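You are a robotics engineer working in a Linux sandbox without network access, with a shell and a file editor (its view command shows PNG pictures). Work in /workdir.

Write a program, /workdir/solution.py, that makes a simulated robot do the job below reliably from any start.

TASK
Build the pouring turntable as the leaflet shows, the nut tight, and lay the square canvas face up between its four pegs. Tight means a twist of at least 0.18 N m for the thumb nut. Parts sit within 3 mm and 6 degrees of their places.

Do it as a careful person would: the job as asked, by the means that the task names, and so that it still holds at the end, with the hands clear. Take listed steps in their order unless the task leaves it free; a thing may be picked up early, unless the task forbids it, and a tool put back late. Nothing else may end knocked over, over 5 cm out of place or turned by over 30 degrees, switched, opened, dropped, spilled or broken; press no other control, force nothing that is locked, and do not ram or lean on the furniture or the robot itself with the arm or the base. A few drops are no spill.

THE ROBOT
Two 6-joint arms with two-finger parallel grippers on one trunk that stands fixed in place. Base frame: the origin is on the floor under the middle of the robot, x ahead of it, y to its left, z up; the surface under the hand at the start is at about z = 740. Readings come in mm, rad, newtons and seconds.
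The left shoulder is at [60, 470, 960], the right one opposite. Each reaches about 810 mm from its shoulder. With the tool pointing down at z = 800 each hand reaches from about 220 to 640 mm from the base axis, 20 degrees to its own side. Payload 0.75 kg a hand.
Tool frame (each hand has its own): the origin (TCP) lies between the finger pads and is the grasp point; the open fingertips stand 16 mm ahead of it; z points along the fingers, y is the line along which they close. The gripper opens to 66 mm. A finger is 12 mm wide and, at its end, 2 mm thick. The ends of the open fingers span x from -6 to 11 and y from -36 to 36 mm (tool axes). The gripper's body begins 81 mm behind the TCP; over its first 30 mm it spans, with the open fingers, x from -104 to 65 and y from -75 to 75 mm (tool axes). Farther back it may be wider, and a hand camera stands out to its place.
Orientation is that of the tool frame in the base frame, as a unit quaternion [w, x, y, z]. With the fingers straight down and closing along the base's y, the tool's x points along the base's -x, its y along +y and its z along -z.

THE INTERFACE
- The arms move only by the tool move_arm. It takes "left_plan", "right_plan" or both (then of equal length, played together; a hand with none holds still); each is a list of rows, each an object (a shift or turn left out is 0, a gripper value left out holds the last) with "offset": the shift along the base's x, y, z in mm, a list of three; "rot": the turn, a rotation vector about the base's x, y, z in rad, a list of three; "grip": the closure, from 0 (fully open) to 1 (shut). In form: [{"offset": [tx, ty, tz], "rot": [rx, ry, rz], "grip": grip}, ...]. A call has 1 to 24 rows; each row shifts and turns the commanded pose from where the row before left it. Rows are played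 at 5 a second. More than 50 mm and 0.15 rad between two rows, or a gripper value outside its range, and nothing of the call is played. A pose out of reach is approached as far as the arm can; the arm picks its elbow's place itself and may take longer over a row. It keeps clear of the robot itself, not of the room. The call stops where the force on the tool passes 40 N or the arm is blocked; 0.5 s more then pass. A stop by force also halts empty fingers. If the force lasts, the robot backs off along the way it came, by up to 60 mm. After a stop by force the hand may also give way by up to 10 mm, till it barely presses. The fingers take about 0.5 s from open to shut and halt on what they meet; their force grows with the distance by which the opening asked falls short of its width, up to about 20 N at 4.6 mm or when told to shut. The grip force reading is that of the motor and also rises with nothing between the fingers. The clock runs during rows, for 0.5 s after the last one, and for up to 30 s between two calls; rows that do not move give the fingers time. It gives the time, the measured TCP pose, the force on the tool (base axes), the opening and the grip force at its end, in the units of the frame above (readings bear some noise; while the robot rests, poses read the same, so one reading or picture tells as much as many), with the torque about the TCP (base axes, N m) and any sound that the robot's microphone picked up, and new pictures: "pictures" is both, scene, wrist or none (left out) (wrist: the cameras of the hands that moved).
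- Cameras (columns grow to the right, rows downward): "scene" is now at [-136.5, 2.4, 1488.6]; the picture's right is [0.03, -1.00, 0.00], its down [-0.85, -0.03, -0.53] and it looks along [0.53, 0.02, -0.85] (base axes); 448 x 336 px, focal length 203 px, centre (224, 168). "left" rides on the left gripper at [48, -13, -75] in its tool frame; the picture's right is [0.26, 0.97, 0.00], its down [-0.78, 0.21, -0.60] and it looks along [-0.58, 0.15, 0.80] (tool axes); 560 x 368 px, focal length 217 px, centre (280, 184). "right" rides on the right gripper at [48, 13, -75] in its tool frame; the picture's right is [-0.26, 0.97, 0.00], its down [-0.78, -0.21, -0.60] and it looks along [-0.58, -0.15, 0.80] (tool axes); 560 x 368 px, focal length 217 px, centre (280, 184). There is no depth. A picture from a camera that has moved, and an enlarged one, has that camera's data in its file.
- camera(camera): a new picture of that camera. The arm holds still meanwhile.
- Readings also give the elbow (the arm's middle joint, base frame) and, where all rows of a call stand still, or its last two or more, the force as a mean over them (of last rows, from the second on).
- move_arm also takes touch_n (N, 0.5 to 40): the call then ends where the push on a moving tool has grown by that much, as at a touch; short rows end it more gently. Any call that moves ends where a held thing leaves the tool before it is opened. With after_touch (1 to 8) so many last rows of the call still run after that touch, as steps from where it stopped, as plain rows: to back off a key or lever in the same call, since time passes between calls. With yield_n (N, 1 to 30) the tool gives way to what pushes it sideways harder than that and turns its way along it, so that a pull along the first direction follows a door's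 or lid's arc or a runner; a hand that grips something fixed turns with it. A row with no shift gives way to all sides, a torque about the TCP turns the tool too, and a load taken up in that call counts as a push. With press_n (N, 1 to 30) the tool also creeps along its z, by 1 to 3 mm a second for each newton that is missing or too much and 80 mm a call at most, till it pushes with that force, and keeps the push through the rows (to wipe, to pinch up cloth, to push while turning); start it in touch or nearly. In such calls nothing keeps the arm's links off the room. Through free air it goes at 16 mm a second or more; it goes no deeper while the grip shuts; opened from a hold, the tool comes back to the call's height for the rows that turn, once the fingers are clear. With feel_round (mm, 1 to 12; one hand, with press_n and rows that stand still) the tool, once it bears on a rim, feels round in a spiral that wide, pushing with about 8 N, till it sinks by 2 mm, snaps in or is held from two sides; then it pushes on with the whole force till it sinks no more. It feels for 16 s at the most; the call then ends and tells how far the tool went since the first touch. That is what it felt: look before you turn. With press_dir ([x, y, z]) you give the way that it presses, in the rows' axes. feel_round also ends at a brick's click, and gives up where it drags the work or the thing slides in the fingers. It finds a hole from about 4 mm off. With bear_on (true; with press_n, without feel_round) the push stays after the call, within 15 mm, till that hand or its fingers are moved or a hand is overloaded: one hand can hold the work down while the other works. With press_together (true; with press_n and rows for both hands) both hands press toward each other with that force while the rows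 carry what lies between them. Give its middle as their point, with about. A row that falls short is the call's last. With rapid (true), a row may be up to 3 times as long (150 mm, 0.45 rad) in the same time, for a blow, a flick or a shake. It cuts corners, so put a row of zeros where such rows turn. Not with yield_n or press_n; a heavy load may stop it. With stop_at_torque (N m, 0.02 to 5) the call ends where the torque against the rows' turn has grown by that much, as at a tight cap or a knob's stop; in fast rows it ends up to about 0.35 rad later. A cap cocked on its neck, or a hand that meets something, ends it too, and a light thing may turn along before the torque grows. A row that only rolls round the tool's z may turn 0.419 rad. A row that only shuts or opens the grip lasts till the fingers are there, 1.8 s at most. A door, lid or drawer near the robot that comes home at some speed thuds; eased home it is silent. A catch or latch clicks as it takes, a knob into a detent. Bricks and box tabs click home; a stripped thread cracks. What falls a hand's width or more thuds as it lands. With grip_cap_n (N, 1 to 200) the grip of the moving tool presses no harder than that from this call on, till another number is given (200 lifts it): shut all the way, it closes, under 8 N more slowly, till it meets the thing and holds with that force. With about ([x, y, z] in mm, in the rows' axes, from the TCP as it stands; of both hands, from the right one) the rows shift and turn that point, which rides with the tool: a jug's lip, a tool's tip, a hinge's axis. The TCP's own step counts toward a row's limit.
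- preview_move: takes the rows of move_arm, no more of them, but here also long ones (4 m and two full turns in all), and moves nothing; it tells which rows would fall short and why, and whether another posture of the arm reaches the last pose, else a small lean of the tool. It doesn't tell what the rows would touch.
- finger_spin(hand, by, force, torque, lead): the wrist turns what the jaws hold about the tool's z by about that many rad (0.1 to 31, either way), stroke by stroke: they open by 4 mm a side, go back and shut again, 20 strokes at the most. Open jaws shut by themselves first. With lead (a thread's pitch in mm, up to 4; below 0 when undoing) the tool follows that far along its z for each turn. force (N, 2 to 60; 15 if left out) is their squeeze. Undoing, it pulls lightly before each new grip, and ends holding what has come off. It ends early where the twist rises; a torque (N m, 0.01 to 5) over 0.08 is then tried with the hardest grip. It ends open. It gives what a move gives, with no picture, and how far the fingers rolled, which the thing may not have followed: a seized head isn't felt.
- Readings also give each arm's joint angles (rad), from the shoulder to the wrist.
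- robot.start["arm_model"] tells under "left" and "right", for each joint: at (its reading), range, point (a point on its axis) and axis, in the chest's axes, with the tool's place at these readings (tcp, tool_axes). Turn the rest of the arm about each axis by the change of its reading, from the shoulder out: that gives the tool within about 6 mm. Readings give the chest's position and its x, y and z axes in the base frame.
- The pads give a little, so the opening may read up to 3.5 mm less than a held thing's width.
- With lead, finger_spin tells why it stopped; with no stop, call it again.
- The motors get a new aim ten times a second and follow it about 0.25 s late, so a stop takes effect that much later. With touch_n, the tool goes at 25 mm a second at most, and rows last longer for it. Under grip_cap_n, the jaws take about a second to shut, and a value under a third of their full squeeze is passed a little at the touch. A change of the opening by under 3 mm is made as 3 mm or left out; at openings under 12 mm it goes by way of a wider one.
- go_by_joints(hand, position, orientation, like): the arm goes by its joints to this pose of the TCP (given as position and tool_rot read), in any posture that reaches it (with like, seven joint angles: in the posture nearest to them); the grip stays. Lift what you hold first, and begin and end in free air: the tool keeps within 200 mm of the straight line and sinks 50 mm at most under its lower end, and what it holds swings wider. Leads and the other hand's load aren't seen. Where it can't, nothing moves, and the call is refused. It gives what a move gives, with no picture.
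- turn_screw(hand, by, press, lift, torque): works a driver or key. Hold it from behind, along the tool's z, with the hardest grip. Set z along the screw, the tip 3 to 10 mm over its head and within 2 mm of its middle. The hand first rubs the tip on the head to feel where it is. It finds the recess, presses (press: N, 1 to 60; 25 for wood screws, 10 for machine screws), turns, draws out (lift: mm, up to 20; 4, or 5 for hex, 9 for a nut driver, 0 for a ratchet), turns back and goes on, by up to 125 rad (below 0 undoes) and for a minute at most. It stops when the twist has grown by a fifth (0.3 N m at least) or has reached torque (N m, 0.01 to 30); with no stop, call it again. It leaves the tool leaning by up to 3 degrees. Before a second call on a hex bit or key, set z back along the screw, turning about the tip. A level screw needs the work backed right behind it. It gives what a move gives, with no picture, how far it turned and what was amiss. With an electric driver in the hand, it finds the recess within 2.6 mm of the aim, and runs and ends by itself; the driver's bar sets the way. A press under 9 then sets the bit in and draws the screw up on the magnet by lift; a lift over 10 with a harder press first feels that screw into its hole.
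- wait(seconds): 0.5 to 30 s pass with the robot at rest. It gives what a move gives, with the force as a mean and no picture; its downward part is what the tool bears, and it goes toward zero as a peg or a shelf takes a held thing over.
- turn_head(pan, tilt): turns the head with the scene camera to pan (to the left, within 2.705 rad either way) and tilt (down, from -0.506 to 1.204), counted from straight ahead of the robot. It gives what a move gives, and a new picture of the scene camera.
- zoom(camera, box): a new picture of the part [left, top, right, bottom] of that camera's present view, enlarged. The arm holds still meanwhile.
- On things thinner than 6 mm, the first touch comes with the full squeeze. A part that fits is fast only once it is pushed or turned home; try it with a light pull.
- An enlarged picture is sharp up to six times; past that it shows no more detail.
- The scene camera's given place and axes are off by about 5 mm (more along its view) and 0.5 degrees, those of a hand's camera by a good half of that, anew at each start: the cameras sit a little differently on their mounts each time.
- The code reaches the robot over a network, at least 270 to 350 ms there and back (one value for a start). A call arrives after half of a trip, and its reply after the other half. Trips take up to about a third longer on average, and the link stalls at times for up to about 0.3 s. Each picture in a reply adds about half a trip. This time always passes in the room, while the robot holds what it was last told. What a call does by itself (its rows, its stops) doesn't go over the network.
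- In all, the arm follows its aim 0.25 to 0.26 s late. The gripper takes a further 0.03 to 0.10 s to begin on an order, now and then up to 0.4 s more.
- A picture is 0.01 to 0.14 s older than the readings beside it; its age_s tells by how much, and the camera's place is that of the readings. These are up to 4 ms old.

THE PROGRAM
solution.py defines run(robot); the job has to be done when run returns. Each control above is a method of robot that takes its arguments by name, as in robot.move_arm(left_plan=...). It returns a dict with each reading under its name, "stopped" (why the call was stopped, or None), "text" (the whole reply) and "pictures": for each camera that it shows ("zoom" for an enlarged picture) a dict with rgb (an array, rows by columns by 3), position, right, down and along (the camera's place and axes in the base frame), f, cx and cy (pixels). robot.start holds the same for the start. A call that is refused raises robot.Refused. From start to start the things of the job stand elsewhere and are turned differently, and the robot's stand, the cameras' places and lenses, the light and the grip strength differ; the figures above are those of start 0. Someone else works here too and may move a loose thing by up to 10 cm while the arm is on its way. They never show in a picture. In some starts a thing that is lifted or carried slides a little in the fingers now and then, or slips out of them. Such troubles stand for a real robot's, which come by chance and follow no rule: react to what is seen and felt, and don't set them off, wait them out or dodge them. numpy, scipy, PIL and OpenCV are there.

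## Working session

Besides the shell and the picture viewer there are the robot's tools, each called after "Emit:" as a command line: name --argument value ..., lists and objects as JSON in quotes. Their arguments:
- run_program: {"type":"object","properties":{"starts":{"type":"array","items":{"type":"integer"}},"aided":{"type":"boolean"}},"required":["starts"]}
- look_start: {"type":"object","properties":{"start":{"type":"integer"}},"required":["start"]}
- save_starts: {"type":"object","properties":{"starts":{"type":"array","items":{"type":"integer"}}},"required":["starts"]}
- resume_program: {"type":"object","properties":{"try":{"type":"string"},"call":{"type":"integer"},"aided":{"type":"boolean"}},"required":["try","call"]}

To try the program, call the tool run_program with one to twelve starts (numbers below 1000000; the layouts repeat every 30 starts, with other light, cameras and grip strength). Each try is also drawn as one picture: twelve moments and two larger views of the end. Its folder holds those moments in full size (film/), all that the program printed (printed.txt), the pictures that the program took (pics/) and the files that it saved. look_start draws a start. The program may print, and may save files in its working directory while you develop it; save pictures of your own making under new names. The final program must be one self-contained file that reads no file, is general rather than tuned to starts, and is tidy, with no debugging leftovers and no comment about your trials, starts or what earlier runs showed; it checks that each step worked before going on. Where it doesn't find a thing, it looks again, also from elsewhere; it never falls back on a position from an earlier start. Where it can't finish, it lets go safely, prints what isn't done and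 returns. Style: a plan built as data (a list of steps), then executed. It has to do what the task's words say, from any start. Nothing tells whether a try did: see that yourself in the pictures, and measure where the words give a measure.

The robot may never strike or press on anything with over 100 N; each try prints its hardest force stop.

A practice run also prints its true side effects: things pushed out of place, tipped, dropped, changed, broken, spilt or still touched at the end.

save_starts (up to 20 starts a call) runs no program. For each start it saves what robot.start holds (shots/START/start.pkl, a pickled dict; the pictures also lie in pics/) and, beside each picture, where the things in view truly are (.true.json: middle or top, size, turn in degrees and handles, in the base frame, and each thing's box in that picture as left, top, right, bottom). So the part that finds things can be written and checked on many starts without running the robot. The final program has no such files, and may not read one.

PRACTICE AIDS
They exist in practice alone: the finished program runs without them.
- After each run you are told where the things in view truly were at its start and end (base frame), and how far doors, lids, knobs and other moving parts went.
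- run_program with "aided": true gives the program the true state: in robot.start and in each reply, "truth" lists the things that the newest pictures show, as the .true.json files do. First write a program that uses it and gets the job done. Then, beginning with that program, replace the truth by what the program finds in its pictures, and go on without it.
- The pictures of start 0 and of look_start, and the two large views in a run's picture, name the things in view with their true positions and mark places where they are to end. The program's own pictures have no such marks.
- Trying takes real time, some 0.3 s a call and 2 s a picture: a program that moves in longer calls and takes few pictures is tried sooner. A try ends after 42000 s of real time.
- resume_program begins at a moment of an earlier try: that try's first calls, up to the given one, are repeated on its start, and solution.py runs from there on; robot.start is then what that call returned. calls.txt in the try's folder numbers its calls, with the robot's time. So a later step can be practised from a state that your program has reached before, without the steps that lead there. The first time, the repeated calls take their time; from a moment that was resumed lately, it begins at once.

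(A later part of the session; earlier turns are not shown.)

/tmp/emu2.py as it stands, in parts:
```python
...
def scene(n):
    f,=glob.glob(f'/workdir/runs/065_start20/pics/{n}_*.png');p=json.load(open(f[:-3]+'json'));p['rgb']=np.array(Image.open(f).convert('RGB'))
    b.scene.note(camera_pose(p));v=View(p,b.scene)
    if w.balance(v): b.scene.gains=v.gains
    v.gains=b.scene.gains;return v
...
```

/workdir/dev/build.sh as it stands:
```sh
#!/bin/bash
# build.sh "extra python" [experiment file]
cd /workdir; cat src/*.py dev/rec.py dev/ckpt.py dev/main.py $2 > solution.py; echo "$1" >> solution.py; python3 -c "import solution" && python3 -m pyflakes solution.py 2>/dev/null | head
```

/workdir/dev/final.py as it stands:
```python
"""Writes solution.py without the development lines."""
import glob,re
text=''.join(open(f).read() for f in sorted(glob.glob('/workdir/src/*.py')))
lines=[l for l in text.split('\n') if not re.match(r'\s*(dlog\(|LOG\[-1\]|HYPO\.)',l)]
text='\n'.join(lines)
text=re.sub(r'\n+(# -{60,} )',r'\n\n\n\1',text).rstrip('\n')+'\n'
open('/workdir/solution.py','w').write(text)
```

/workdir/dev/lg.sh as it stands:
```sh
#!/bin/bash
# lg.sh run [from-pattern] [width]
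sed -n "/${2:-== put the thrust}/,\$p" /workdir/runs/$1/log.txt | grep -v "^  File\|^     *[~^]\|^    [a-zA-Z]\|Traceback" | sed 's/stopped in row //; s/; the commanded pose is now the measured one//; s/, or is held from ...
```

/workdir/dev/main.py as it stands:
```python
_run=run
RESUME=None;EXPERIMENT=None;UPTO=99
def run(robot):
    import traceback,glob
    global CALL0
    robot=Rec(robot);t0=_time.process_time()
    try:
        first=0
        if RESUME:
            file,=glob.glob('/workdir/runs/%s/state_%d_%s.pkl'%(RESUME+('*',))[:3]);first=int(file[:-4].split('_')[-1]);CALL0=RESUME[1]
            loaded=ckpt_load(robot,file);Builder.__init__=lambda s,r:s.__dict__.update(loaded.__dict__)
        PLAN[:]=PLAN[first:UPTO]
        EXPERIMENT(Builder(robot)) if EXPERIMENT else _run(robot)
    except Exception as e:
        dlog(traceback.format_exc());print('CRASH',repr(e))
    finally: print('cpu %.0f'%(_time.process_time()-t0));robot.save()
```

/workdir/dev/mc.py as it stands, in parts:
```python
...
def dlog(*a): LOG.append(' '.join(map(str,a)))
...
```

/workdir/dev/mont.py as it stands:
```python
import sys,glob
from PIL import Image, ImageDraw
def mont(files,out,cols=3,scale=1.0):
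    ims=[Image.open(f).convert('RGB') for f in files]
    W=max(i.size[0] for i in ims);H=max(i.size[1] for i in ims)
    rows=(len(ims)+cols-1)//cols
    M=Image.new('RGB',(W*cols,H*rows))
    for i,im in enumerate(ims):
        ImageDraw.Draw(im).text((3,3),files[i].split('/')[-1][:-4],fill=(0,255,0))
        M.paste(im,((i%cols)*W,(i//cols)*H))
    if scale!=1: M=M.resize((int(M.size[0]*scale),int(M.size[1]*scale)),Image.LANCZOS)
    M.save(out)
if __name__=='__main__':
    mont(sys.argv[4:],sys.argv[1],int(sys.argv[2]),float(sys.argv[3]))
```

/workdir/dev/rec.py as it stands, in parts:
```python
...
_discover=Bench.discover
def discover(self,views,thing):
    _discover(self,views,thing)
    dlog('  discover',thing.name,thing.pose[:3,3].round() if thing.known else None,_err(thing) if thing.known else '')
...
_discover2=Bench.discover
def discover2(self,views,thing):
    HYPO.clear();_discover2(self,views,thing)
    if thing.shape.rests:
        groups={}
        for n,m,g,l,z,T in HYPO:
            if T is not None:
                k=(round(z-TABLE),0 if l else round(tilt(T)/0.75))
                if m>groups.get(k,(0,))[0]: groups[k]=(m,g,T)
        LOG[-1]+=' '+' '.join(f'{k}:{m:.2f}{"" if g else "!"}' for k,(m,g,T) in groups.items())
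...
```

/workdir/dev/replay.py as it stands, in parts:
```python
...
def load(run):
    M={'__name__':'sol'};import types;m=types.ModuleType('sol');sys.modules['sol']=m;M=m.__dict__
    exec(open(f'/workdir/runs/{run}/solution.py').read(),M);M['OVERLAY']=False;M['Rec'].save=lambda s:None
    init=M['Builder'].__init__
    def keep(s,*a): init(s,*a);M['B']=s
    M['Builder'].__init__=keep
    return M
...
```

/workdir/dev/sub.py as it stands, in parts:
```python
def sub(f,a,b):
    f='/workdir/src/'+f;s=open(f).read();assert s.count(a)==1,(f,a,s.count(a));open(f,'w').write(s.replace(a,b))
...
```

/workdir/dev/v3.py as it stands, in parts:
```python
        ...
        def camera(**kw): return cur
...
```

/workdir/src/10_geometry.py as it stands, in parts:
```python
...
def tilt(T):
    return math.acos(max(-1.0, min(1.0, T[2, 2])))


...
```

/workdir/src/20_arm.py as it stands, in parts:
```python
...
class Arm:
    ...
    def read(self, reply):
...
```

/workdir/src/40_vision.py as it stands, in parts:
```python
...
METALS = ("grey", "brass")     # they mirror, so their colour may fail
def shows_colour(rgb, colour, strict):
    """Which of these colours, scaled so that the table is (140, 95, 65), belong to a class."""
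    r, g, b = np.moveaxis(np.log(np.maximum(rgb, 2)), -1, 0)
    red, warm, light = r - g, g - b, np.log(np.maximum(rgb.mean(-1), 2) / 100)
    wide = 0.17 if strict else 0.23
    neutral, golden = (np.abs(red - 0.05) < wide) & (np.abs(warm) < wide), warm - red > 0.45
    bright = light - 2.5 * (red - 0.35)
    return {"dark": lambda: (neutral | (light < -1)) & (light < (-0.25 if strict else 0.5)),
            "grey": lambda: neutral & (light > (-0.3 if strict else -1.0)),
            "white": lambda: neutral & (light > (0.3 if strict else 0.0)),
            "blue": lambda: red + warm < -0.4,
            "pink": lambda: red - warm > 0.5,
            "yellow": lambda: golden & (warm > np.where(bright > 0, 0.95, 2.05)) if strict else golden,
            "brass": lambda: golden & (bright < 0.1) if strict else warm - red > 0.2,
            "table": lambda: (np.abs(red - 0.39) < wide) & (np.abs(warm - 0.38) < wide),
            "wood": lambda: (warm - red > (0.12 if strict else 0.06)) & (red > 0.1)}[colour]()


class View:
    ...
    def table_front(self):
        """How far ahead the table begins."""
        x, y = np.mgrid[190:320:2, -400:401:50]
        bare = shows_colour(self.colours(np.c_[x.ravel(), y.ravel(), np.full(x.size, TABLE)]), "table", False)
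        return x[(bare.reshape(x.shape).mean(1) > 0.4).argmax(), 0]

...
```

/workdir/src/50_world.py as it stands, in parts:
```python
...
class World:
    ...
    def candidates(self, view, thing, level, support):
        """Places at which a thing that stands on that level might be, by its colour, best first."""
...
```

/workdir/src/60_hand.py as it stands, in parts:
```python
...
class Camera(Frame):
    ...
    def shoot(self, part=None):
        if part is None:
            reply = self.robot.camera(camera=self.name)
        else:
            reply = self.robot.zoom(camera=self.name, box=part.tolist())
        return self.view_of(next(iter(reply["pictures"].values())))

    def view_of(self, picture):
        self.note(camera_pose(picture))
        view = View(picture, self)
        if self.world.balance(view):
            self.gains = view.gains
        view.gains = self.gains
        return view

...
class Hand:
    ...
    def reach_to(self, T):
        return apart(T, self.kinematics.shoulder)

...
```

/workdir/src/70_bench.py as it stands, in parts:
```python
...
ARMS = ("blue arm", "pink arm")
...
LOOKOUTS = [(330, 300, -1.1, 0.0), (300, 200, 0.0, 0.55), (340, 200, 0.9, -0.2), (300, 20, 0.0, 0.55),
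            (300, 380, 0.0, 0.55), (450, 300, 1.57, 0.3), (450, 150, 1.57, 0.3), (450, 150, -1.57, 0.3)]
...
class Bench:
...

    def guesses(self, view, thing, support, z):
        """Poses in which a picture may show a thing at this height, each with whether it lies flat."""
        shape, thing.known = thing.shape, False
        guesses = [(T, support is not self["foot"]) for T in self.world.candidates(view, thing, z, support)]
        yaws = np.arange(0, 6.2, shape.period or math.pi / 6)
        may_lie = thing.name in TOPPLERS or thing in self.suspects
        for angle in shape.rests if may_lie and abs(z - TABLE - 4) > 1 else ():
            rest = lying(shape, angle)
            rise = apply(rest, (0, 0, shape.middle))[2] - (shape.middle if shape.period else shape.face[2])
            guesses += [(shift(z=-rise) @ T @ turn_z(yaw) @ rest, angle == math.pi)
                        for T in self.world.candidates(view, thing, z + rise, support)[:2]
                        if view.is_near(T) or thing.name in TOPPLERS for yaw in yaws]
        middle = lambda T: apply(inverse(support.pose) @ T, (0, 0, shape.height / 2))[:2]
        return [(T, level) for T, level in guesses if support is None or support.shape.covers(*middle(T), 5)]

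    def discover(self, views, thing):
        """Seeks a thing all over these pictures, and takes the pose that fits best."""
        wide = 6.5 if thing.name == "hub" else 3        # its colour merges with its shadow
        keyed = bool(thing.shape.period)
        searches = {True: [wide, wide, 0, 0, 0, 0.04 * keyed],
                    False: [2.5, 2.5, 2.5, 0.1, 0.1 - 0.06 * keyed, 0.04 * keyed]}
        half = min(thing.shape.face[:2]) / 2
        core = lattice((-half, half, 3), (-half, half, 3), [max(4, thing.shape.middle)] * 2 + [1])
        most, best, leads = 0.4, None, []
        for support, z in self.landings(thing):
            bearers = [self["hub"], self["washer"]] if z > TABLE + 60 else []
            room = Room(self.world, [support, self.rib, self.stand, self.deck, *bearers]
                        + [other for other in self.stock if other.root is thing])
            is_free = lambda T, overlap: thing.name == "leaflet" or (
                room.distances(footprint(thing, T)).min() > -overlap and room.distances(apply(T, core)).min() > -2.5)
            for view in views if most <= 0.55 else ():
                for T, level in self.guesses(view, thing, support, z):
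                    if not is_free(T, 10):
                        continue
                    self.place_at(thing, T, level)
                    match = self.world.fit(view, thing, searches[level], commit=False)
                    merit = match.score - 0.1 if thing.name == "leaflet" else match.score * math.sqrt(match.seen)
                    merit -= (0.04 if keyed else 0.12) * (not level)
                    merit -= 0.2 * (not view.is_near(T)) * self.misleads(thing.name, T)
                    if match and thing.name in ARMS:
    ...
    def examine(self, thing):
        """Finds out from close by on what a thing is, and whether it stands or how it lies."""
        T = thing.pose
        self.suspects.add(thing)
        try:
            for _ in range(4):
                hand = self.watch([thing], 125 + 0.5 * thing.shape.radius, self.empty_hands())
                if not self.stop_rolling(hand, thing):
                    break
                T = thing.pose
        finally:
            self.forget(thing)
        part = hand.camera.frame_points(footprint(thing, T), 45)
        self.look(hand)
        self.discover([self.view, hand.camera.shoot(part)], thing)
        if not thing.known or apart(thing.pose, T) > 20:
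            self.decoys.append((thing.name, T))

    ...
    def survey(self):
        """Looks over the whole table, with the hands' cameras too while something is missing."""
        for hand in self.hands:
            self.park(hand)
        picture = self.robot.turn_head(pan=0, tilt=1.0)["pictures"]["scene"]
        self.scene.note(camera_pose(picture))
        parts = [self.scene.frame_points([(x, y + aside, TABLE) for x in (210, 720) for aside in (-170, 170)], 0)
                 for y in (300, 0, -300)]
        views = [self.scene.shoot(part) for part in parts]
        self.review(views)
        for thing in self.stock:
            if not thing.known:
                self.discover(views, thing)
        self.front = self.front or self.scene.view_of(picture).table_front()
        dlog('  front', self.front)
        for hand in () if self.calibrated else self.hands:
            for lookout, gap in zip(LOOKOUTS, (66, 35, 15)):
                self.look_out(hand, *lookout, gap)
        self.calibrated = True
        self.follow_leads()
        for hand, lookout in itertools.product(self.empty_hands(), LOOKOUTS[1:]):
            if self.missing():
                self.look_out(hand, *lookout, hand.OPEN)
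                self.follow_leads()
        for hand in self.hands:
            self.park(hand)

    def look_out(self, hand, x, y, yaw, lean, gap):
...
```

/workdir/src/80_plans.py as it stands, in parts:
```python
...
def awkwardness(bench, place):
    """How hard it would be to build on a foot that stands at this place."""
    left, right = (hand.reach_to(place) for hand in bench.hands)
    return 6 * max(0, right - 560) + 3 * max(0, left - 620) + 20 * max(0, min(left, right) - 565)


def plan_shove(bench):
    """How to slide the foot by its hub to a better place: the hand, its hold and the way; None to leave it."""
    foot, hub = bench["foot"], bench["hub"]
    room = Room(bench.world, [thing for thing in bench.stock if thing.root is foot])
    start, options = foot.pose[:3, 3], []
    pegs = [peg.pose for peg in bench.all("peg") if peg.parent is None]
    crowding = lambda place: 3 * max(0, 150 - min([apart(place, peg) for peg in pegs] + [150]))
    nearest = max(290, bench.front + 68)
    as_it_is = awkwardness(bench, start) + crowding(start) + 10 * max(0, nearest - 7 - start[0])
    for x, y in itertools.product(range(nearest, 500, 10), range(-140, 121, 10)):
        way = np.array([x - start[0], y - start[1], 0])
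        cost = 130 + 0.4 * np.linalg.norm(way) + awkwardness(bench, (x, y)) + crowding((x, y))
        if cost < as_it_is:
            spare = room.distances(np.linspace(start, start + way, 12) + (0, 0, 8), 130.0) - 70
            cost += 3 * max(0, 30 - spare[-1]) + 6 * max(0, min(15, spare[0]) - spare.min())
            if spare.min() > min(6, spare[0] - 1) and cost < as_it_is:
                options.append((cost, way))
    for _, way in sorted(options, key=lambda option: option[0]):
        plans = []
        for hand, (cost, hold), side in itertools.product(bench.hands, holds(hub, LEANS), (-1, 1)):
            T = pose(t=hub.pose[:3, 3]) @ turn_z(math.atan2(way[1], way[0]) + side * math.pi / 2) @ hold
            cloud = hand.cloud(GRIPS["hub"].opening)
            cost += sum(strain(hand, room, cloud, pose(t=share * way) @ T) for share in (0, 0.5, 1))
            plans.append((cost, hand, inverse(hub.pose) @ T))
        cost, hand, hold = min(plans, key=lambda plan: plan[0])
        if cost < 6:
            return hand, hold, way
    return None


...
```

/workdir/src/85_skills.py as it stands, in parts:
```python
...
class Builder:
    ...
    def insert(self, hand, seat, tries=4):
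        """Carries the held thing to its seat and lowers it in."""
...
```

View /tmp/edge.png

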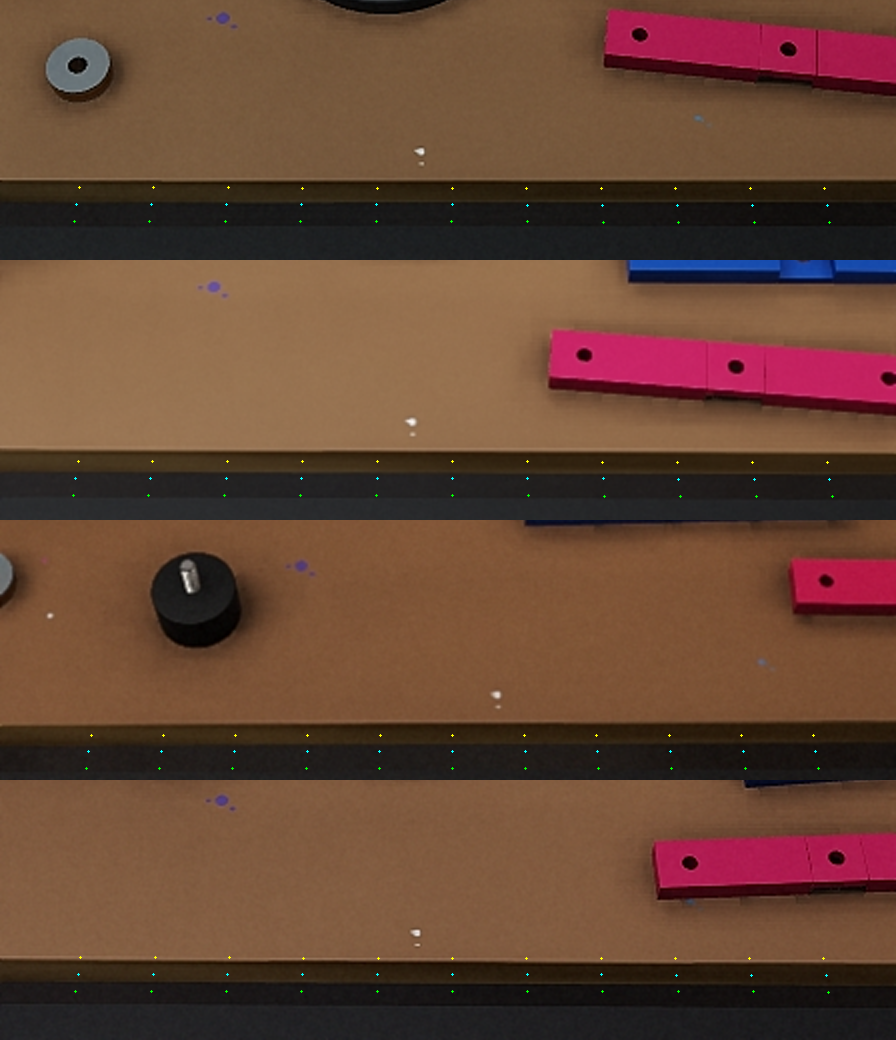

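```bash
cd /workdir && cat > /tmp/edge2.py <<'E'
import json,sys,glob,re,numpy as np,cv2
sys.path.insert(0,'/workdir')
seen={}
for d in sorted(glob.glob('runs/0[3-6]*_start*')):
    s=int(d.split('start')[1])
    fs=sorted(glob.glob(d+'/pics/*_scene.png'))
    if len(fs)>1 and int(fs[1].split('/')[-1][:3])<7: seen.setdefault(s%30,{})[s]=fs[1]
for L in sorted(seen):
    row=[]
    for s,f in list(seen[L].items())[:4]:
        j=json.load(open(f[:-4]+'.json'));im=cv2.GaussianBlur(cv2.imread(f)[...,::-1].astype(np.float32),(0,0),0.8)
        R=np.array([j['right'],j['down'],j['along']]);p=np.array(j['position'])
        def col(x,y):
            a=(np.c_[x.ravel(),y.ravel(),np.full(x.size,740)]-p)@R.T;u=np.rint(a[:,:2]/a[:,2:]*j['f']+(j['cx']-.5,j['cy']-.5)).astype(int)
            return im[u[:,1],u[:,0]]
        g=np.array([140,95,65])/np.median(col(*np.mgrid[200:620:10,-480:480:20]),0)
        x,y=np.mgrid[190:320:2,-400:401:50];c=col(x,y)*g
        r,gg,b=np.log(np.maximum(c,2)).T;light=np.log(np.maximum(c.mean(-1),2)/100)
        ok=(np.abs(r-gg-.39)<.23)&(np.abs(gg-b-.38)<.23)
        e=[int(x[((ok&(light>t)).reshape(x.shape).mean(1)>.4).argmax(),0]) for t in (-9,-.5,-.35,-.25)]
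        row.append(f'{s}:{e}')
    print(L,*row)
E
python3 /tmp/edge2.py
```

```text
0 0:[228, 234, 234, 234] 30:[226, 232, 232, 232] 60:[216, 222, 222, 222] 90:[230, 230, 230, 234]
1 1:[216, 220, 224, 224] 31:[202, 202, 206, 206] 61:[218, 222, 222, 226] 91:[200, 204, 204, 204]
2 2:[242, 258, 258, 264] 32:[242, 256, 256, 256] 62:[234, 246, 250, 250] 92:[236, 252, 258, 258]
3 3:[204, 208, 208, 208] 33:[218, 222, 224, 226] 63:[220, 220, 224, 224]
4 4:[216, 220, 220, 220] 34:[224, 228, 232, 232] 64:[218, 224, 224, 224]
5 5:[224, 230, 230, 230] 35:[218, 222, 222, 222] 65:[220, 224, 224, 228]
6 6:[210, 216, 220, 220] 36:[212, 216, 220, 220] 66:[210, 216, 216, 216]
7 7:[220, 226, 226, 226] 37:[226, 230, 230, 234] 67:[226, 230, 230, 230]
8 8:[228, 234, 234, 234] 38:[210, 218, 218, 218] 68:[210, 216, 216, 216]
9 9:[220, 224, 228, 228] 39:[214, 220, 220, 220] 69:[202, 206, 210, 210]
10 10:[242, 256, 262, 262] 40:[230, 250, 250, 250] 70:[230, 250, 250, 254]
11 11:[218, 238, 238, 242] 41:[232, 244, 244, 250] 71:[230, 244, 248, 248]
12 12:[232, 250, 250, 250] 42:[238, 250, 256, 256] 72:[226, 246, 246, 246]
13 13:[212, 218, 218, 218] 43:[222, 222, 226, 226] 73:[222, 224, 228, 228]
14 14:[222, 226, 226, 226] 44:[218, 222, 226, 226] 74:[214, 218, 224, 224]
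15 15:[228, 248, 252, 252] 45:[224, 242, 246, 246] 75:[236, 252, 252, 252]
16 16:[222, 226, 226, 226] 46:[224, 228, 228, 228] 76:[218, 222, 222, 222]
17 17:[218, 222, 222, 222] 47:[220, 226, 226, 226] 77:[214, 218, 222, 222]
18 18:[218, 222, 222, 224] 48:[200, 208, 208, 208] 78:[216, 220, 220, 220]
19 19:[210, 214, 214, 214] 49:[240, 244, 244, 246] 79:[226, 230, 234, 234]
20 20:[242, 258, 258, 258]
21 21:[218, 232, 238, 238]
22 22:[214, 224, 224, 224]
23 23:[232, 250, 250, 254]
24 24:[240, 256, 256, 260]
25 25:[236, 244, 248, 248]
26 26:[238, 258, 258, 258]
27 27:[230, 234, 234, 234]
28 28:[214, 226, 226, 226]
29 29:[222, 228, 228, 228]
```

```bash
cd /workdir && python3 - <<'E'
exec(open('/workdir/dev/sub.py').read())
sub('40_vision.py','''"table": lambda: (np.abs(red - 0.39) < wide) & (np.abs(warm - 0.38) < wide),''','''"table": lambda: (np.abs(red - 0.39) < wide) & (np.abs(warm - 0.38) < wide) & (light > -0.35),''')
sub('70_bench.py','''        self.front = self.front or self.scene.view_of(picture).table_front()
        dlog('  front', self.front)
        for hand in () if self.calibrated else self.hands:
            for lookout, gap in zip(LOOKOUTS, (66, 35, 15)):
                self.look_out(hand, *lookout, gap)
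        self.calibrated = True
''','''        if not self.calibrated:
            for hand, (lookout, gap) in itertools.product(self.hands, zip(LOOKOUTS, (66, 35, 15))):
                self.look_out(hand, *lookout, gap)
            self.front, self.calibrated = self.scene.view_of(picture).table_front(), True
            dlog('  front', self.front)
''')
sub('80_plans.py','''    left, right = (hand.reach_to(place) for hand in bench.hands)
    return 6 * max(0, right - 560) + 3 * max(0, left - 620) + 20 * max(0, min(left, right) - 565)
''','''    left, right = (hand.reach_to(place) for hand in bench.hands)
    overhang = max(0, max(bench.front, 220) + 72 - place[0])
    return 6 * max(0, right - 560) + 3 * max(0, left - 620) + 20 * max(0, min(left, right) - 565) + 0.3 * overhang ** 2
''')
sub('80_plans.py','''    nearest = max(290, bench.front + 68)
    as_it_is = awkwardness(bench, start) + crowding(start) + 10 * max(0, nearest - 7 - start[0])
    for x, y in itertools.product(range(nearest, 500, 10), range(-140, 121, 10)):''','''    as_it_is = awkwardness(bench, start) + crowding(start)
    for x, y in itertools.product(range(290, 500, 10), range(-140, 121, 10)):''')
E
grep -n "front" src/*.py; sed -n 120,140p runs/067_start24/log.txt | cut -c1-220; sed -n 1,34p runs/067_start24/log.txt | grep -i "nut" | cut -c1-200
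```

```text
src/40_vision.py:64:    def table_front(self):
src/70_bench.py:70:        self.front = None       # how far ahead the table begins
src/70_bench.py:311:            stop = np.clip(spot + reach + count * step, (self.front, -548), (790, 548))
src/70_bench.py:399:            self.front, self.calibrated = self.scene.view_of(picture).table_front(), True
src/70_bench.py:400:            dlog('  front', self.front)
src/80_plans.py:258:    places = [shift(x, y, TABLE) @ turn for x in range(max(260, bench.front + 45), 540, 30) for y in range(-420, 421, 30)]
src/80_plans.py:270:    overhang = max(0, max(bench.front, 220) + 72 - place[0])
src/80_plans.py:310:    ends = [x for x in hole[0] + (0, 30, -30, 60, -60, -90) if max(262, bench.front + 35) <= x < 520]
#235 pic50 right: *washer 0.84/1.5(5.2,-2.5,1.0)
   gauge washer [0.83 0.83 0.83 0.  ] [-0.15 -0.39  0.44] (5.6,-2.3,0.6)
== set the thumb nut on the stud nut
#239 pic51 right: foot 0.46/0.6(5.1,-1.7,0.3)
  discover nut None  
!! TROUBLE no nut is to be found
== recover
#249 pic56 scene: 
#249 pic56 scene: foot 0.67/1.1(5.2,-2.0,0.3), hub! 0.21/1.6
#249 pic56 scene: foot 0.67/0.3(5.1,-2.1,0.3)
  merit 0.57 tilt 0
  discover nut [ 574. -153.  748.] (5.0,-4.4,0.5) (8, 0):0.57
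  front 240
== set the thumb nut on the stud nut
#252 pic57 right: foot 0.46/0.6(5.1,-2.0,0.3)
  merit 0.67 tilt 0
  discover nut [ 574. -153.  748.] (4.7,-4.4,0.4) (8, 0):0.67 (8, 1):0.48
relay right [ 285. -150.]
#256 pic59 right: *nut 0.66/0.8(4.7,-4.4,0.4)
#261 pic60 right: *nut 0.69/0.6(4.6,-4.5,0.3)
   left [-0.24  0.73 -0.11]
  discover nut [ 578. -153.  748.] (9.0,-4.1,0.5) (8, 0):0.78
```

```bash
cd /workdir && grep -n "nut" runs/067_start24/log.txt | head -12 | cut -c1-220; sed -n 1,60p runs/067_start24/log.txt | cut -c1-200
```

```text
32:  discover nut [ 578. -153.  748.] (9.0,-4.1,0.5) (8, 0):0.78
122:== set the thumb nut on the stud nut
124:  discover nut None  
125:!! TROUBLE no nut is to be found
131:  discover nut [ 574. -153.  748.] (5.0,-4.4,0.5) (8, 0):0.57
133:== set the thumb nut on the stud nut
136:  discover nut [ 574. -153.  748.] (4.7,-4.4,0.4) (8, 0):0.67 (8, 1):0.48
138:#256 pic59 right: *nut 0.66/0.8(4.7,-4.4,0.4)
139:#261 pic60 right: *nut 0.69/0.6(4.6,-4.5,0.3)
141:#271 pic61 right: *nut 0.64/1.2(4.7,-2.1,0.5)
142:#273 pic62 right: *nut 0.66/0.4(5.1,-2.6,-0.3)
144:#281 pic63 right: *nut 0.84/0.2(5.4,-2.1,-0.3)
== find the parts 
#6 pic4 scene: 
#6 pic4 scene: 
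#6 pic4 scene: 
  merit 0.9 tilt 0
  discover canvas [494. 328. 780.] (11.0,-2.2,0.5)
  merit 0.69 tilt 0
  discover foot [462.  25. 740.] (11.3,-3.3,-0.0)
  merit 0.83 tilt 0
  discover leaflet [699.  -7. 740.] 
  merit 0.85 tilt 0
  discover blue arm [ 397. -270.  740.] (9.1,-3.9,-0.0) (0, 0):0.85
  merit 0.85 tilt 0
  discover pink arm [ 317. -215.  740.] (9.2,-3.7,-0.0) (0, 0):0.85
  merit 0.79 tilt 0
  discover peg block [ 465. -216.  740.] (7.9,-4.0,0.0)
  merit 0.9 tilt 0
  discover washer board [ 572. -128.  740.] 
  merit 0.84 tilt 0
  discover hub [411. 160. 740.] (8.3,-2.2,0.5) (0, 0):0.84 (0, 2):0.55 (0, 3):0.52
  merit 0.88 tilt 0
  discover bearing [512. 200. 740.] (9.1,-2.7,0.5) (0, 0):0.88
  merit 0.77 tilt 0
  discover peg [ 464. -133.  744.] (8.1,-3.4,-0.0) (4, 0):0.77
  merit 0.76 tilt 0
  discover peg [ 464. -188.  744.] (7.3,-3.4,-0.0) (4, 0):0.76
  merit 0.75 tilt 0
  discover peg [ 464. -244.  744.] (7.2,-3.5,-0.0) (4, 0):0.75
  merit 0.75 tilt 0
  discover peg [ 465. -299.  744.] (8.0,-3.9,-0.0) (4, 0):0.75
  merit 0.78 tilt 0
  discover nut [ 578. -153.  748.] (9.0,-4.1,0.5) (8, 0):0.78
  merit 0.76 tilt 0
  discover washer [567. -99. 756.] (8.9,-4.1,-0.0) (16, 0):0.76
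  front 240
#8 pic5 left: foot 0.76/0.8(7.8,-0.6,0.1)
#11 pic6 left: 
#14 pic7 left: 
#17 pic8 right: foot 0.76/1.5(6.3,0.1,0.3)
#20 pic9 right: 
#23 pic10 right: 
== put the thrust bearing on the spindle bearing
move bearing left 1.59 lean 0.45
#28 pic11 left: foot 0.56/0.9(5.6,-0.0,0.3), *bearing 0.80/0.2(6.4,0.3,0.5)
#32 pic12 left: *bearing 0.86/1.2(5.8,0.4,0.5)
   left [-1.1  -0.34  0.99]
#45 pic13 left: *foot 0.67/0.9(5.3,-0.0,0.3), *bearing 0.92/1.3(5.3,1.2,1.5)
#48 pic14 left: *foot 0.78/1.7(5.4,0.1,0.4), *bearing 0.91/0.5(5.8,0.1,1.4)
   lower 2 | 33.0 e2.1 F3 | 32.8 e2.5 F6
#55 STOPPED stopped in row 1 (left hand): it sank and bears again, or is held from two sides; the commanded pose is now the measured one
   felt [-0.08  0.11  0.96]
   lower 2
#57 pic15 left: *foot 0.83/1.9(5.1,0.1,0.4), *bearing 0.88/0.5(5.2,-0.6,0.5)
   miss [0.13 0.21 0.61]
#61 pic16 left: *foot 0.83/1.5(5.3,0.4,0.4)
#62 pic17 left: foot 0.85/1.4(5.4,0.5,0.4), *bearing 0.90/0.8(5.4,-0.2,0.4)
   gauge bearing [0.9  0.9  0.9  0.9  0.   0.38 0.42 0.42 0.   0.   0.   0.  ] [-0.06  0.2   0.39] (5.4,-0.3,0.3)
== put the hub on the spindle hub
#66 pic18 left: foot 0.63/1.1(5.4,0.3,0.4)
  merit 0.81 tilt 0
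```

```bash
cd /workdir && sed -n 72,123p runs/067_start24/log.txt | cut -c1-200
```

```text
#102 pic26 left: foot 0.75/1.4(5.3,0.3,0.5), *hub 0.61/1.0(5.5,-0.0,0.2)
   gauge hub [0.61 0.61 0.61 0.36 0.   0.   0.   0.  ] [-0.22 -0.06 -0.85] (5.5,0.1,0.2)
== slide the foot within reach of both hands 
shove left [-98.17 -28.3    0.  ]
#104 pic27 left: *foot 0.78/0.3(5.2,0.3,0.5), *hub 0.65/1.1(5.2,0.2,0.9)
#108 pic28 left: *foot 0.78/1.0(5.2,0.3,0.5), *hub 0.65/0.7(5.1,0.1,0.8)
   left [-0.33  0.17 -0.42]
   haul [-37.2  -23.33  -0.  ] [18.2 -5.6 -5. ]
   haul [-26.87 -17.67  -0.  ] [12.4  2.6  0.4]
   haul [-25.09 -17.16  -0.  ] [11.9 10.7  1.6]
#122 pic29 left: *foot 0.83/0.6(5.2,0.3,0.5), *hub 0.69/1.7(5.3,0.2,0.8)
== put the blue arm on the stud blue arm
move blue arm right 1.13 lean 0.15
#126 pic30 right: foot 0.57/1.1(5.3,0.4,0.5), *blue arm 0.80/0.9(4.5,-0.6,0.1)
#130 pic31 right: foot 0.55/0.8(5.4,0.4,0.5), *blue arm 0.76/0.8(4.6,-0.6,0.1)
   left [0.48 0.21 0.76]
#137 pic32 right: *foot 0.54/2.1(5.5,-0.5,0.4), *hub 0.33/0.7(5.6,-0.6,0.8), *blue arm 0.74/2.0(4.8,-1.4,-0.3)
#140 pic33 right: *foot 0.54/1.2(5.4,-0.6,0.4), *hub 0.48/1.2(5.5,-0.5,0.8), *blue arm 0.75/0.4(5.1,-1.0,-0.1)
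   lower 2 | 24.5 e0.5 F3 | 22.4 e0.6 F3 | 20.1 e0.3 F4 | 17.2 e1.3 F2 | 12.6 e1.3 F3 | 7.6 e1.1 F3 | 1.9 e1.0 F4 | 0.0 e0.7 F3
#151 pic34 right: *foot 0.63/0.6(5.4,-0.7,0.4), *hub 0.50/0.8(5.5,-0.6,0.8), *blue arm 0.78/0.5(5.4,-1.0,-0.7)
   miss [0.07 0.69 0.04]
#155 pic35 right: *foot 0.65/1.0(5.4,-0.7,0.4), *hub 0.61/1.6(5.4,-0.7,0.7)
#156 pic36 right: foot 0.58/1.2(5.3,-0.7,0.4), *blue arm 0.76/0.6(5.7,-1.3,-0.2)
   gauge blue arm [0.76 0.76 0.76 0.76 0.   0.49 0.4  0.37 0.37] [-0.03 -0.42 -0.6 ] (5.6,-1.2,-0.4)
== put the pink arm across it pink arm
move pink arm right 0.88 lean 0.0
#158 pic37 right: foot 0.60/1.0(5.3,-0.4,0.5), *pink arm 0.81/1.2(5.1,-1.0,0.1)
#162 pic38 right: foot 0.54/0.9(5.2,-0.4,0.5), *pink arm 0.77/0.9(4.9,-1.1,0.0)
   left [1.15 0.72 0.85]
#174 pic39 right: *foot 0.50/0.4(5.1,-0.6,0.5), *blue arm 0.83/2.5(5.5,-1.3,0.1), *pink arm 0.77/1.9(5.0,-1.0,0.9)
#178 pic40 right: *foot 0.54/0.4(5.1,-0.6,0.5), *blue arm 0.80/1.0(5.4,-1.4,0.1), *pink arm 0.77/0.4(5.0,-0.7,-0.0)
   lower 3 | 20.0 e2.1 F3 | 19.5 e2.5 F2 | 15.4 e0.5 F2 | 13.5 e0.3 F3 | 11.5 e0.2 F2 | 6.9 e0.2 F3 | 2.2 e0.3 F2 | 0.7 e0.4 F5
#194 pic41 right: *foot! 0.00/0.0(5.2,-1.4,0.5), *blue arm 0.82/1.3(5.6,-2.3,0.2), *pink arm 0.78/1.2(5.7,-1.6,0.3)
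   miss [-0.52  0.41  0.11]
#198 pic42 right: *foot 0.68/0.9(5.3,-1.4,0.5), *blue arm 0.84/0.9(5.7,-2.3,0.2)
#199 pic43 right: foot 0.59/0.2(5.3,-1.7,0.5), *pink arm 0.77/0.9(5.8,-2.0,-0.2)
   gauge pink arm [0.76 0.76 0.68 0.67 0.65 0.47] [ 0.07 -0.03 -0.62] (5.9,-2.5,-0.5)
== put the washer on the stud washer
move washer right 1.5 lean 0.45
#203 pic44 right: *washer 0.84/0.8(5.0,-3.1,-0.0)
#207 pic45 right: *washer 0.80/0.5(4.9,-3.2,0.0)
   left [-0.61  0.45  0.49]
#214 pic46 right: *foot! 0.00/0.0(5.3,-1.4,0.4), *hub 0.49/1.2(5.5,-1.5,0.6), *washer 0.85/0.7(6.1,-2.1,0.6)
#217 pic47 right: *foot 0.60/1.2(5.3,-1.5,0.4), *hub 0.42/1.4(5.6,-1.6,0.6), *washer 0.85/0.5(5.6,-2.4,0.3)
   lower 3 | 9.6 e1.3 F3 | 9.5 e2.2 F4 | 7.6 e0.5 F2 | 4.3 e0.4 F4
#230 pic48 right: *foot 0.70/1.0(5.3,-1.6,0.4), *hub 0.49/1.2(5.7,-1.8,0.6), *washer 0.87/0.5(5.5,-1.6,0.3)
   miss [-0.43  0.19  4.14]
#234 pic49 right: pink arm 0.79/3.1, *foot 0.59/1.0(5.3,-1.6,0.4), *hub 0.45/0.6(5.6,-1.8,0.6)
#235 pic50 right: *washer 0.84/1.5(5.2,-2.5,1.0)
   gauge washer [0.83 0.83 0.83 0.  ] [-0.15 -0.39  0.44] (5.6,-2.3,0.6)
== set the thumb nut on the stud nut
#239 pic51 right: foot 0.46/0.6(5.1,-1.7,0.3)
```

```bash
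cd /workdir && ls runs/067_start24/pics | sed -n '/^23[5-9]\|^24[0-3]\|^25[0-4]/p' | grep png; python3 dev/mont.py /tmp/m.png 2 1 $(ls runs/067_start24/pics/*.png | grep "/24[01]_\|/25[34]_")
```

```text
236_right.png
240_right.png
251_zoom.png
```

View /tmp/m.png

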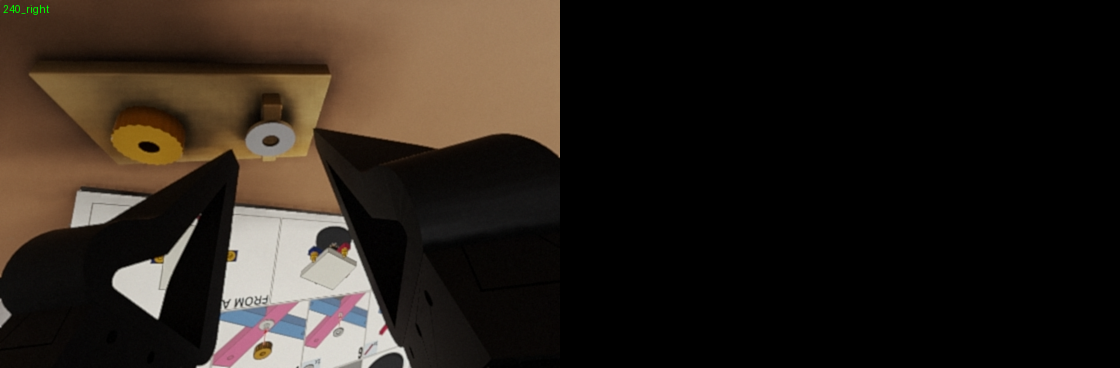

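```bash
cd /workdir && ls runs/067_start24/pics/*.png | sed -n 52,62p; python3 dev/mont.py /tmp/m.png 2 1 $(ls runs/067_start24/pics/*.png | sed -n '54,55p;60,61p')
```

```text
runs/067_start24/pics/268_right.png
runs/067_start24/pics/269_zoom.png
runs/067_start24/pics/274_right.png
runs/067_start24/pics/275_zoom.png
runs/067_start24/pics/282_scene.png
runs/067_start24/pics/283_zoom.png
runs/067_start24/pics/284_zoom.png
runs/067_start24/pics/285_zoom.png
runs/067_start24/pics/288_right.png
runs/067_start24/pics/289_zoom.png
runs/067_start24/pics/293_right.png
```

View /tmp/m.png

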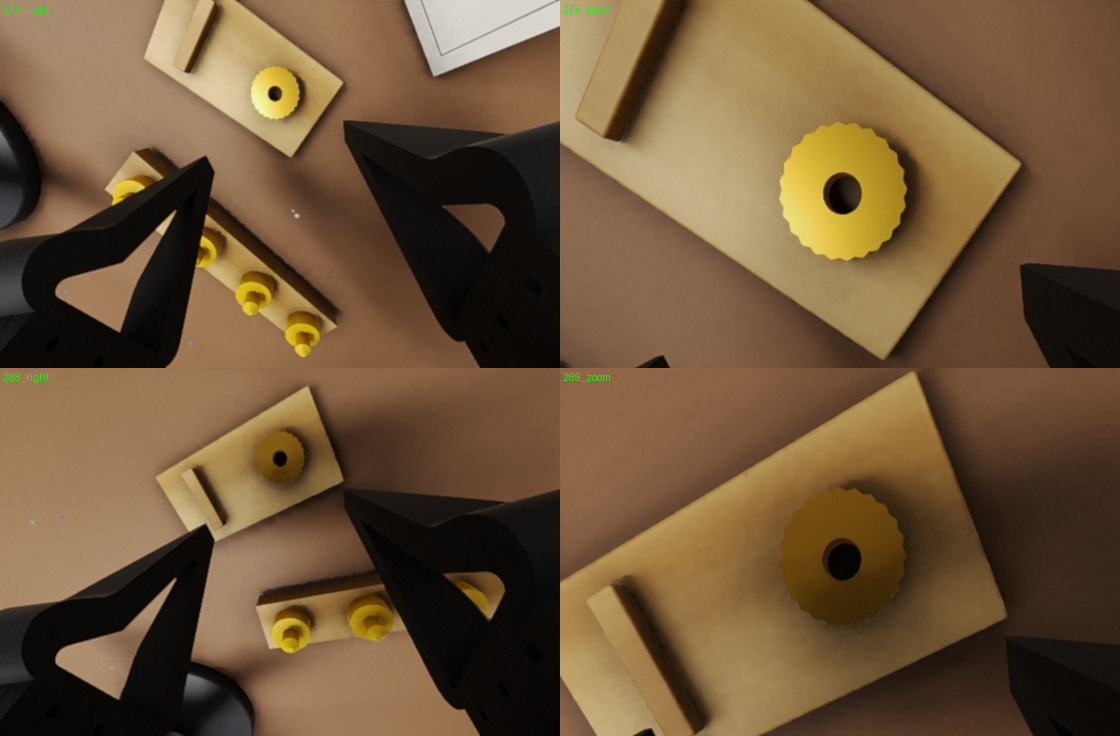

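```bash
cd /workdir && python3 - <<'E'
exec(open('/workdir/dev/sub.py').read())
sub('70_bench.py','''    def guesses(self, view, thing, support, z):
        """Poses in which a picture may show a thing at this height, each with whether it lies flat."""
        shape, thing.known = thing.shape, False
        guesses = [(T, support is not self["foot"]) for T in self.world.candidates(view, thing, z, support)]
''','''    def guesses(self, view, thing, support, z, former):
        """Poses in which a picture may show a thing at this height, each with whether it lies flat."""
        shape, thing.known = thing.shape, False
        places = self.world.candidates(view, thing, z, support)
        places += [T for T in former if shape.colour in METALS and abs(T[2, 3] - z) < 2 and tilt(T) < 0.1]
        guesses = [(T, support is not self["foot"]) for T in places]
''')
sub('70_bench.py','''    def discover(self, views, thing):
        """Seeks a thing all over these pictures, and takes the pose that fits best."""''','''    def discover(self, views, thing, former=()):
        """Seeks a thing all over these pictures and at its former poses, and takes the pose that fits best."""''')
sub('70_bench.py','self.guesses(view, thing, support, z):','self.guesses(view, thing, support, z, former):')
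sub('70_bench.py','self.discover([self.view, hand.camera.shoot(part)], thing)','self.discover([self.view, hand.camera.shoot(part)], thing, [T])')
E
sed -i 's/^def discover(self,views,thing):/def discover(self,views,thing,*a):/; s/    _discover(self,views,thing)/    _discover(self,views,thing,*a)/; s/^def discover2(self,views,thing):/def discover2(self,views,thing,*a):/; s/_discover2(self,views,thing)$/_discover2(self,views,thing,*a)/' dev/rec.py; grep -n "discover" dev/rec.py; ls runs/067_start24/*.pkl
```

```text
36:_discover=Bench.discover
37:def discover(self,views,thing,*a):
38:    _discover(self,views,thing,*a)
39:    dlog('  discover',thing.name,thing.pose[:3,3].round() if thing.known else None,_err(thing) if thing.known else '')
40:Bench.discover=discover
56:_discover2=Bench.discover
57:def discover2(self,views,thing,*a):
58:    HYPO.clear();_discover2(self,views,thing,*a)
66:Bench.discover=discover2
runs/067_start24/log.pkl
runs/067_start24/state_0_0.pkl
runs/067_start24/state_102_3.pkl
runs/067_start24/state_122_4.pkl
runs/067_start24/state_156_5.pkl
runs/067_start24/state_199_6.pkl
runs/067_start24/state_235_7.pkl
runs/067_start24/state_249_7.pkl
runs/067_start24/state_24_1.pkl
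runs/067_start24/state_313_8.pkl
runs/067_start24/state_490_9.pkl
runs/067_start24/state_530_10.pkl
runs/067_start24/state_568_11.pkl
runs/067_start24/state_613_12.pkl
runs/067_start24/state_62_2.pkl
runs/067_start24/state_653_13.pkl
```

```bash
cd /workdir && dev/build.sh "" && dev/lg.sh 067_start23 "== put the thrust" 200 | head -16; dev/lg.sh 067_start20 "== set the thumb" 200 | head -24
```

```text
== put the thrust bearing on the spindle bearing
move bearing left 1.56 lean 0.45
#34 pic13 left: *bearing 0.89/0.4(1.8,-0.7,0.6)
#38 pic14 left: *bearing 0.91/0.7(1.7,-0.6,0.6)
   left [-0.35 -0.22  1.69]
#47 pic15 left: peg! 0.00/0.0, *foot 0.82/0.5(0.1,-1.0,0.5), *bearing 0.89/0.9(-0.8,-0.5,0.8)
#49 pic16 left: *foot 0.82/1.0(0.2,-1.1,0.4), *bearing 0.87/0.2(-0.7,-0.9,0.3)
   lower 3 | 33.4 e0.7 F3 | 32.1 e1.6 F3 | 29.5 e0.5 F3 | 26.4 e0.3 F3 | 21.6 e0.2 F3 | 16.7 e0.5 F2 | 12.2 e0.5 F2 | 7.5 e0.8 F4 | 1.8 e0.5 F3 | 1.3 e0.5 F3 | 0.1 e0.3 F3
#64 pic17 left: *foot 0.85/0.4(0.1,-1.0,0.4), *bearing 0.72/0.3(-0.1,-0.7,-0.1)
   miss [-0.15  0.22 -0.05]
#68 pic18 left: *foot 0.79/0.7(0.2,-1.1,0.4)
#69 pic19 left: foot 0.80/1.4(0.2,-1.0,0.4), *bearing 0.88/0.5(-0.5,-0.7,-0.5)
   gauge bearing [0.88 0.89 0.41 0.89 0.33 0.   0.   0.   0.   0.   0.   0.  ] [ 0.18  0.24 -0.45] (-0.6,-0.8,-0.6)
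== put the hub on the spindle hub
#74 pic20 left: foot 0.58/0.6(0.2,-1.0,0.4)
  merit 0.83 tilt 0
== set the thumb nut on the stud nut
#227 pic51 right: 
  merit 0.71 tilt 29
  discover nut [ 562. -191.  746.] (-0.4,-0.9,0.2) (8, 0):0.54 (8, 1):0.28 (0, 0):0.50 (0, 1):0.71 (0, 2):0.24!
move nut right 2.08 lean 0.0
#231 pic53 right: *nut 0.78/0.4(-0.4,-1.0,0.1)
#236 pic54 right: *nut 0.71/0.7(-0.4,-1.0,0.1)
   left [ 0.48  0.59 -0.89]
#242 pic55 right: *foot 0.56/0.8(-0.4,0.6,0.3), *hub 0.42/0.3(0.2,0.4,0.6), *nut 0.57/2.5(0.2,0.3,0.7)
#244 pic56 right: *foot 0.63/0.8(-0.4,0.5,0.3), *hub! 0.00/0.0(0.2,0.4,0.6), *nut 0.61/0.5(0.6,-0.2,1.3)
   lower 1 | 0.9 e0.2 F7
#254 pic57 right: pink arm 0.66/3.2, *foot 0.66/0.2(-0.5,0.4,0.3), *hub! 0.00/0.0(0.2,-0.7,-0.4), *nut 0.73/3.0(0.8,0.4,0.5)
   miss [0.24 0.9  0.93]
#258 pic58 right: blue arm 0.71/3.4, pink arm 0.75/3.5, *foot 0.56/1.4(-0.6,0.3,0.3), *hub! 0.00/0.0(0.8,-0.1,0.6)
#259 pic59 right: blue arm 0.65/3.3, foot 0.68/1.7(-0.6,0.4,0.3), washer! 0.19/0.3, *nut 0.61/0.8(1.0,0.5,0.6)
   gauge nut [0.62 0.62 0.62] [0.1  0.38 7.22] (0.9,0.4,0.8)
== screw the thumb nut tight nut
tighten left 0.3
#263 pic60 right: *foot 0.60/1.8(-0.7,0.1,0.3), *pink arm 0.83/2.1(0.7,0.1,0.0)
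#266 pic61 right: *foot 0.65/1.7(-0.6,0.1,0.3), *pink arm 0.87/1.7(0.6,-0.1,-0.0)
   left [ 0.12 -0.11  0.47]
#276 pic62 left: *foot 0.74/0.3(-0.1,0.4,0.2), *nut 0.74/1.4(1.0,0.0,0.0)
#280 pic63 left: *foot 0.58/1.6(-0.2,0.2,-0.1), *nut 0.66/1.6(0.9,-0.1,-0.4)
   left [-0.12  0.23  0.34]
```

```bash
cd /workdir && python3 dev/final.py && python3 dev/lint.py; wc -l solution.py; cp solution.py final_068.py; rm -rf src_068; cp -r src src_068; ls -d runs/*start1[0-9][0-9] runs/*start9[3-9] shots/1[0-9][0-9] 2>/dev/null
```

```text
undefined set()
unused {'run'}
unused attrs set()
sample 276 {'eye'}
sample 290 {'eye'}
note 1032 {'given'}
1569 125 amiss = {thing for thing, match in matches if match.seen > 0.7 or thing.name in ("foot", *ARMS) and match.seen > 0.3}
2656 solution.py
```

```bash
cd /workdir && python3 - <<'E'
exec(open('/workdir/dev/sub.py').read())
sub('70_bench.py','''        amiss = {thing for thing, match in matches if match.seen > 0.7 or thing.name in ("foot", *ARMS) and match.seen > 0.3}
''','''        amiss = {thing for thing, match in matches if match.seen > (0.3 if thing.name in ("foot", *ARMS) else 0.7)}
''')
E
python3 dev/final.py && python3 dev/lint.py; cp solution.py final_068.py; rm -rf src_068; cp -r src src_068; grep -n "dlog\|LOG\|HYPO\|truth" solution.py
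```

```text
undefined set()
unused {'run'}
unused attrs set()
sample 276 {'eye'}
sample 290 {'eye'}
note 1032 {'given'}
```

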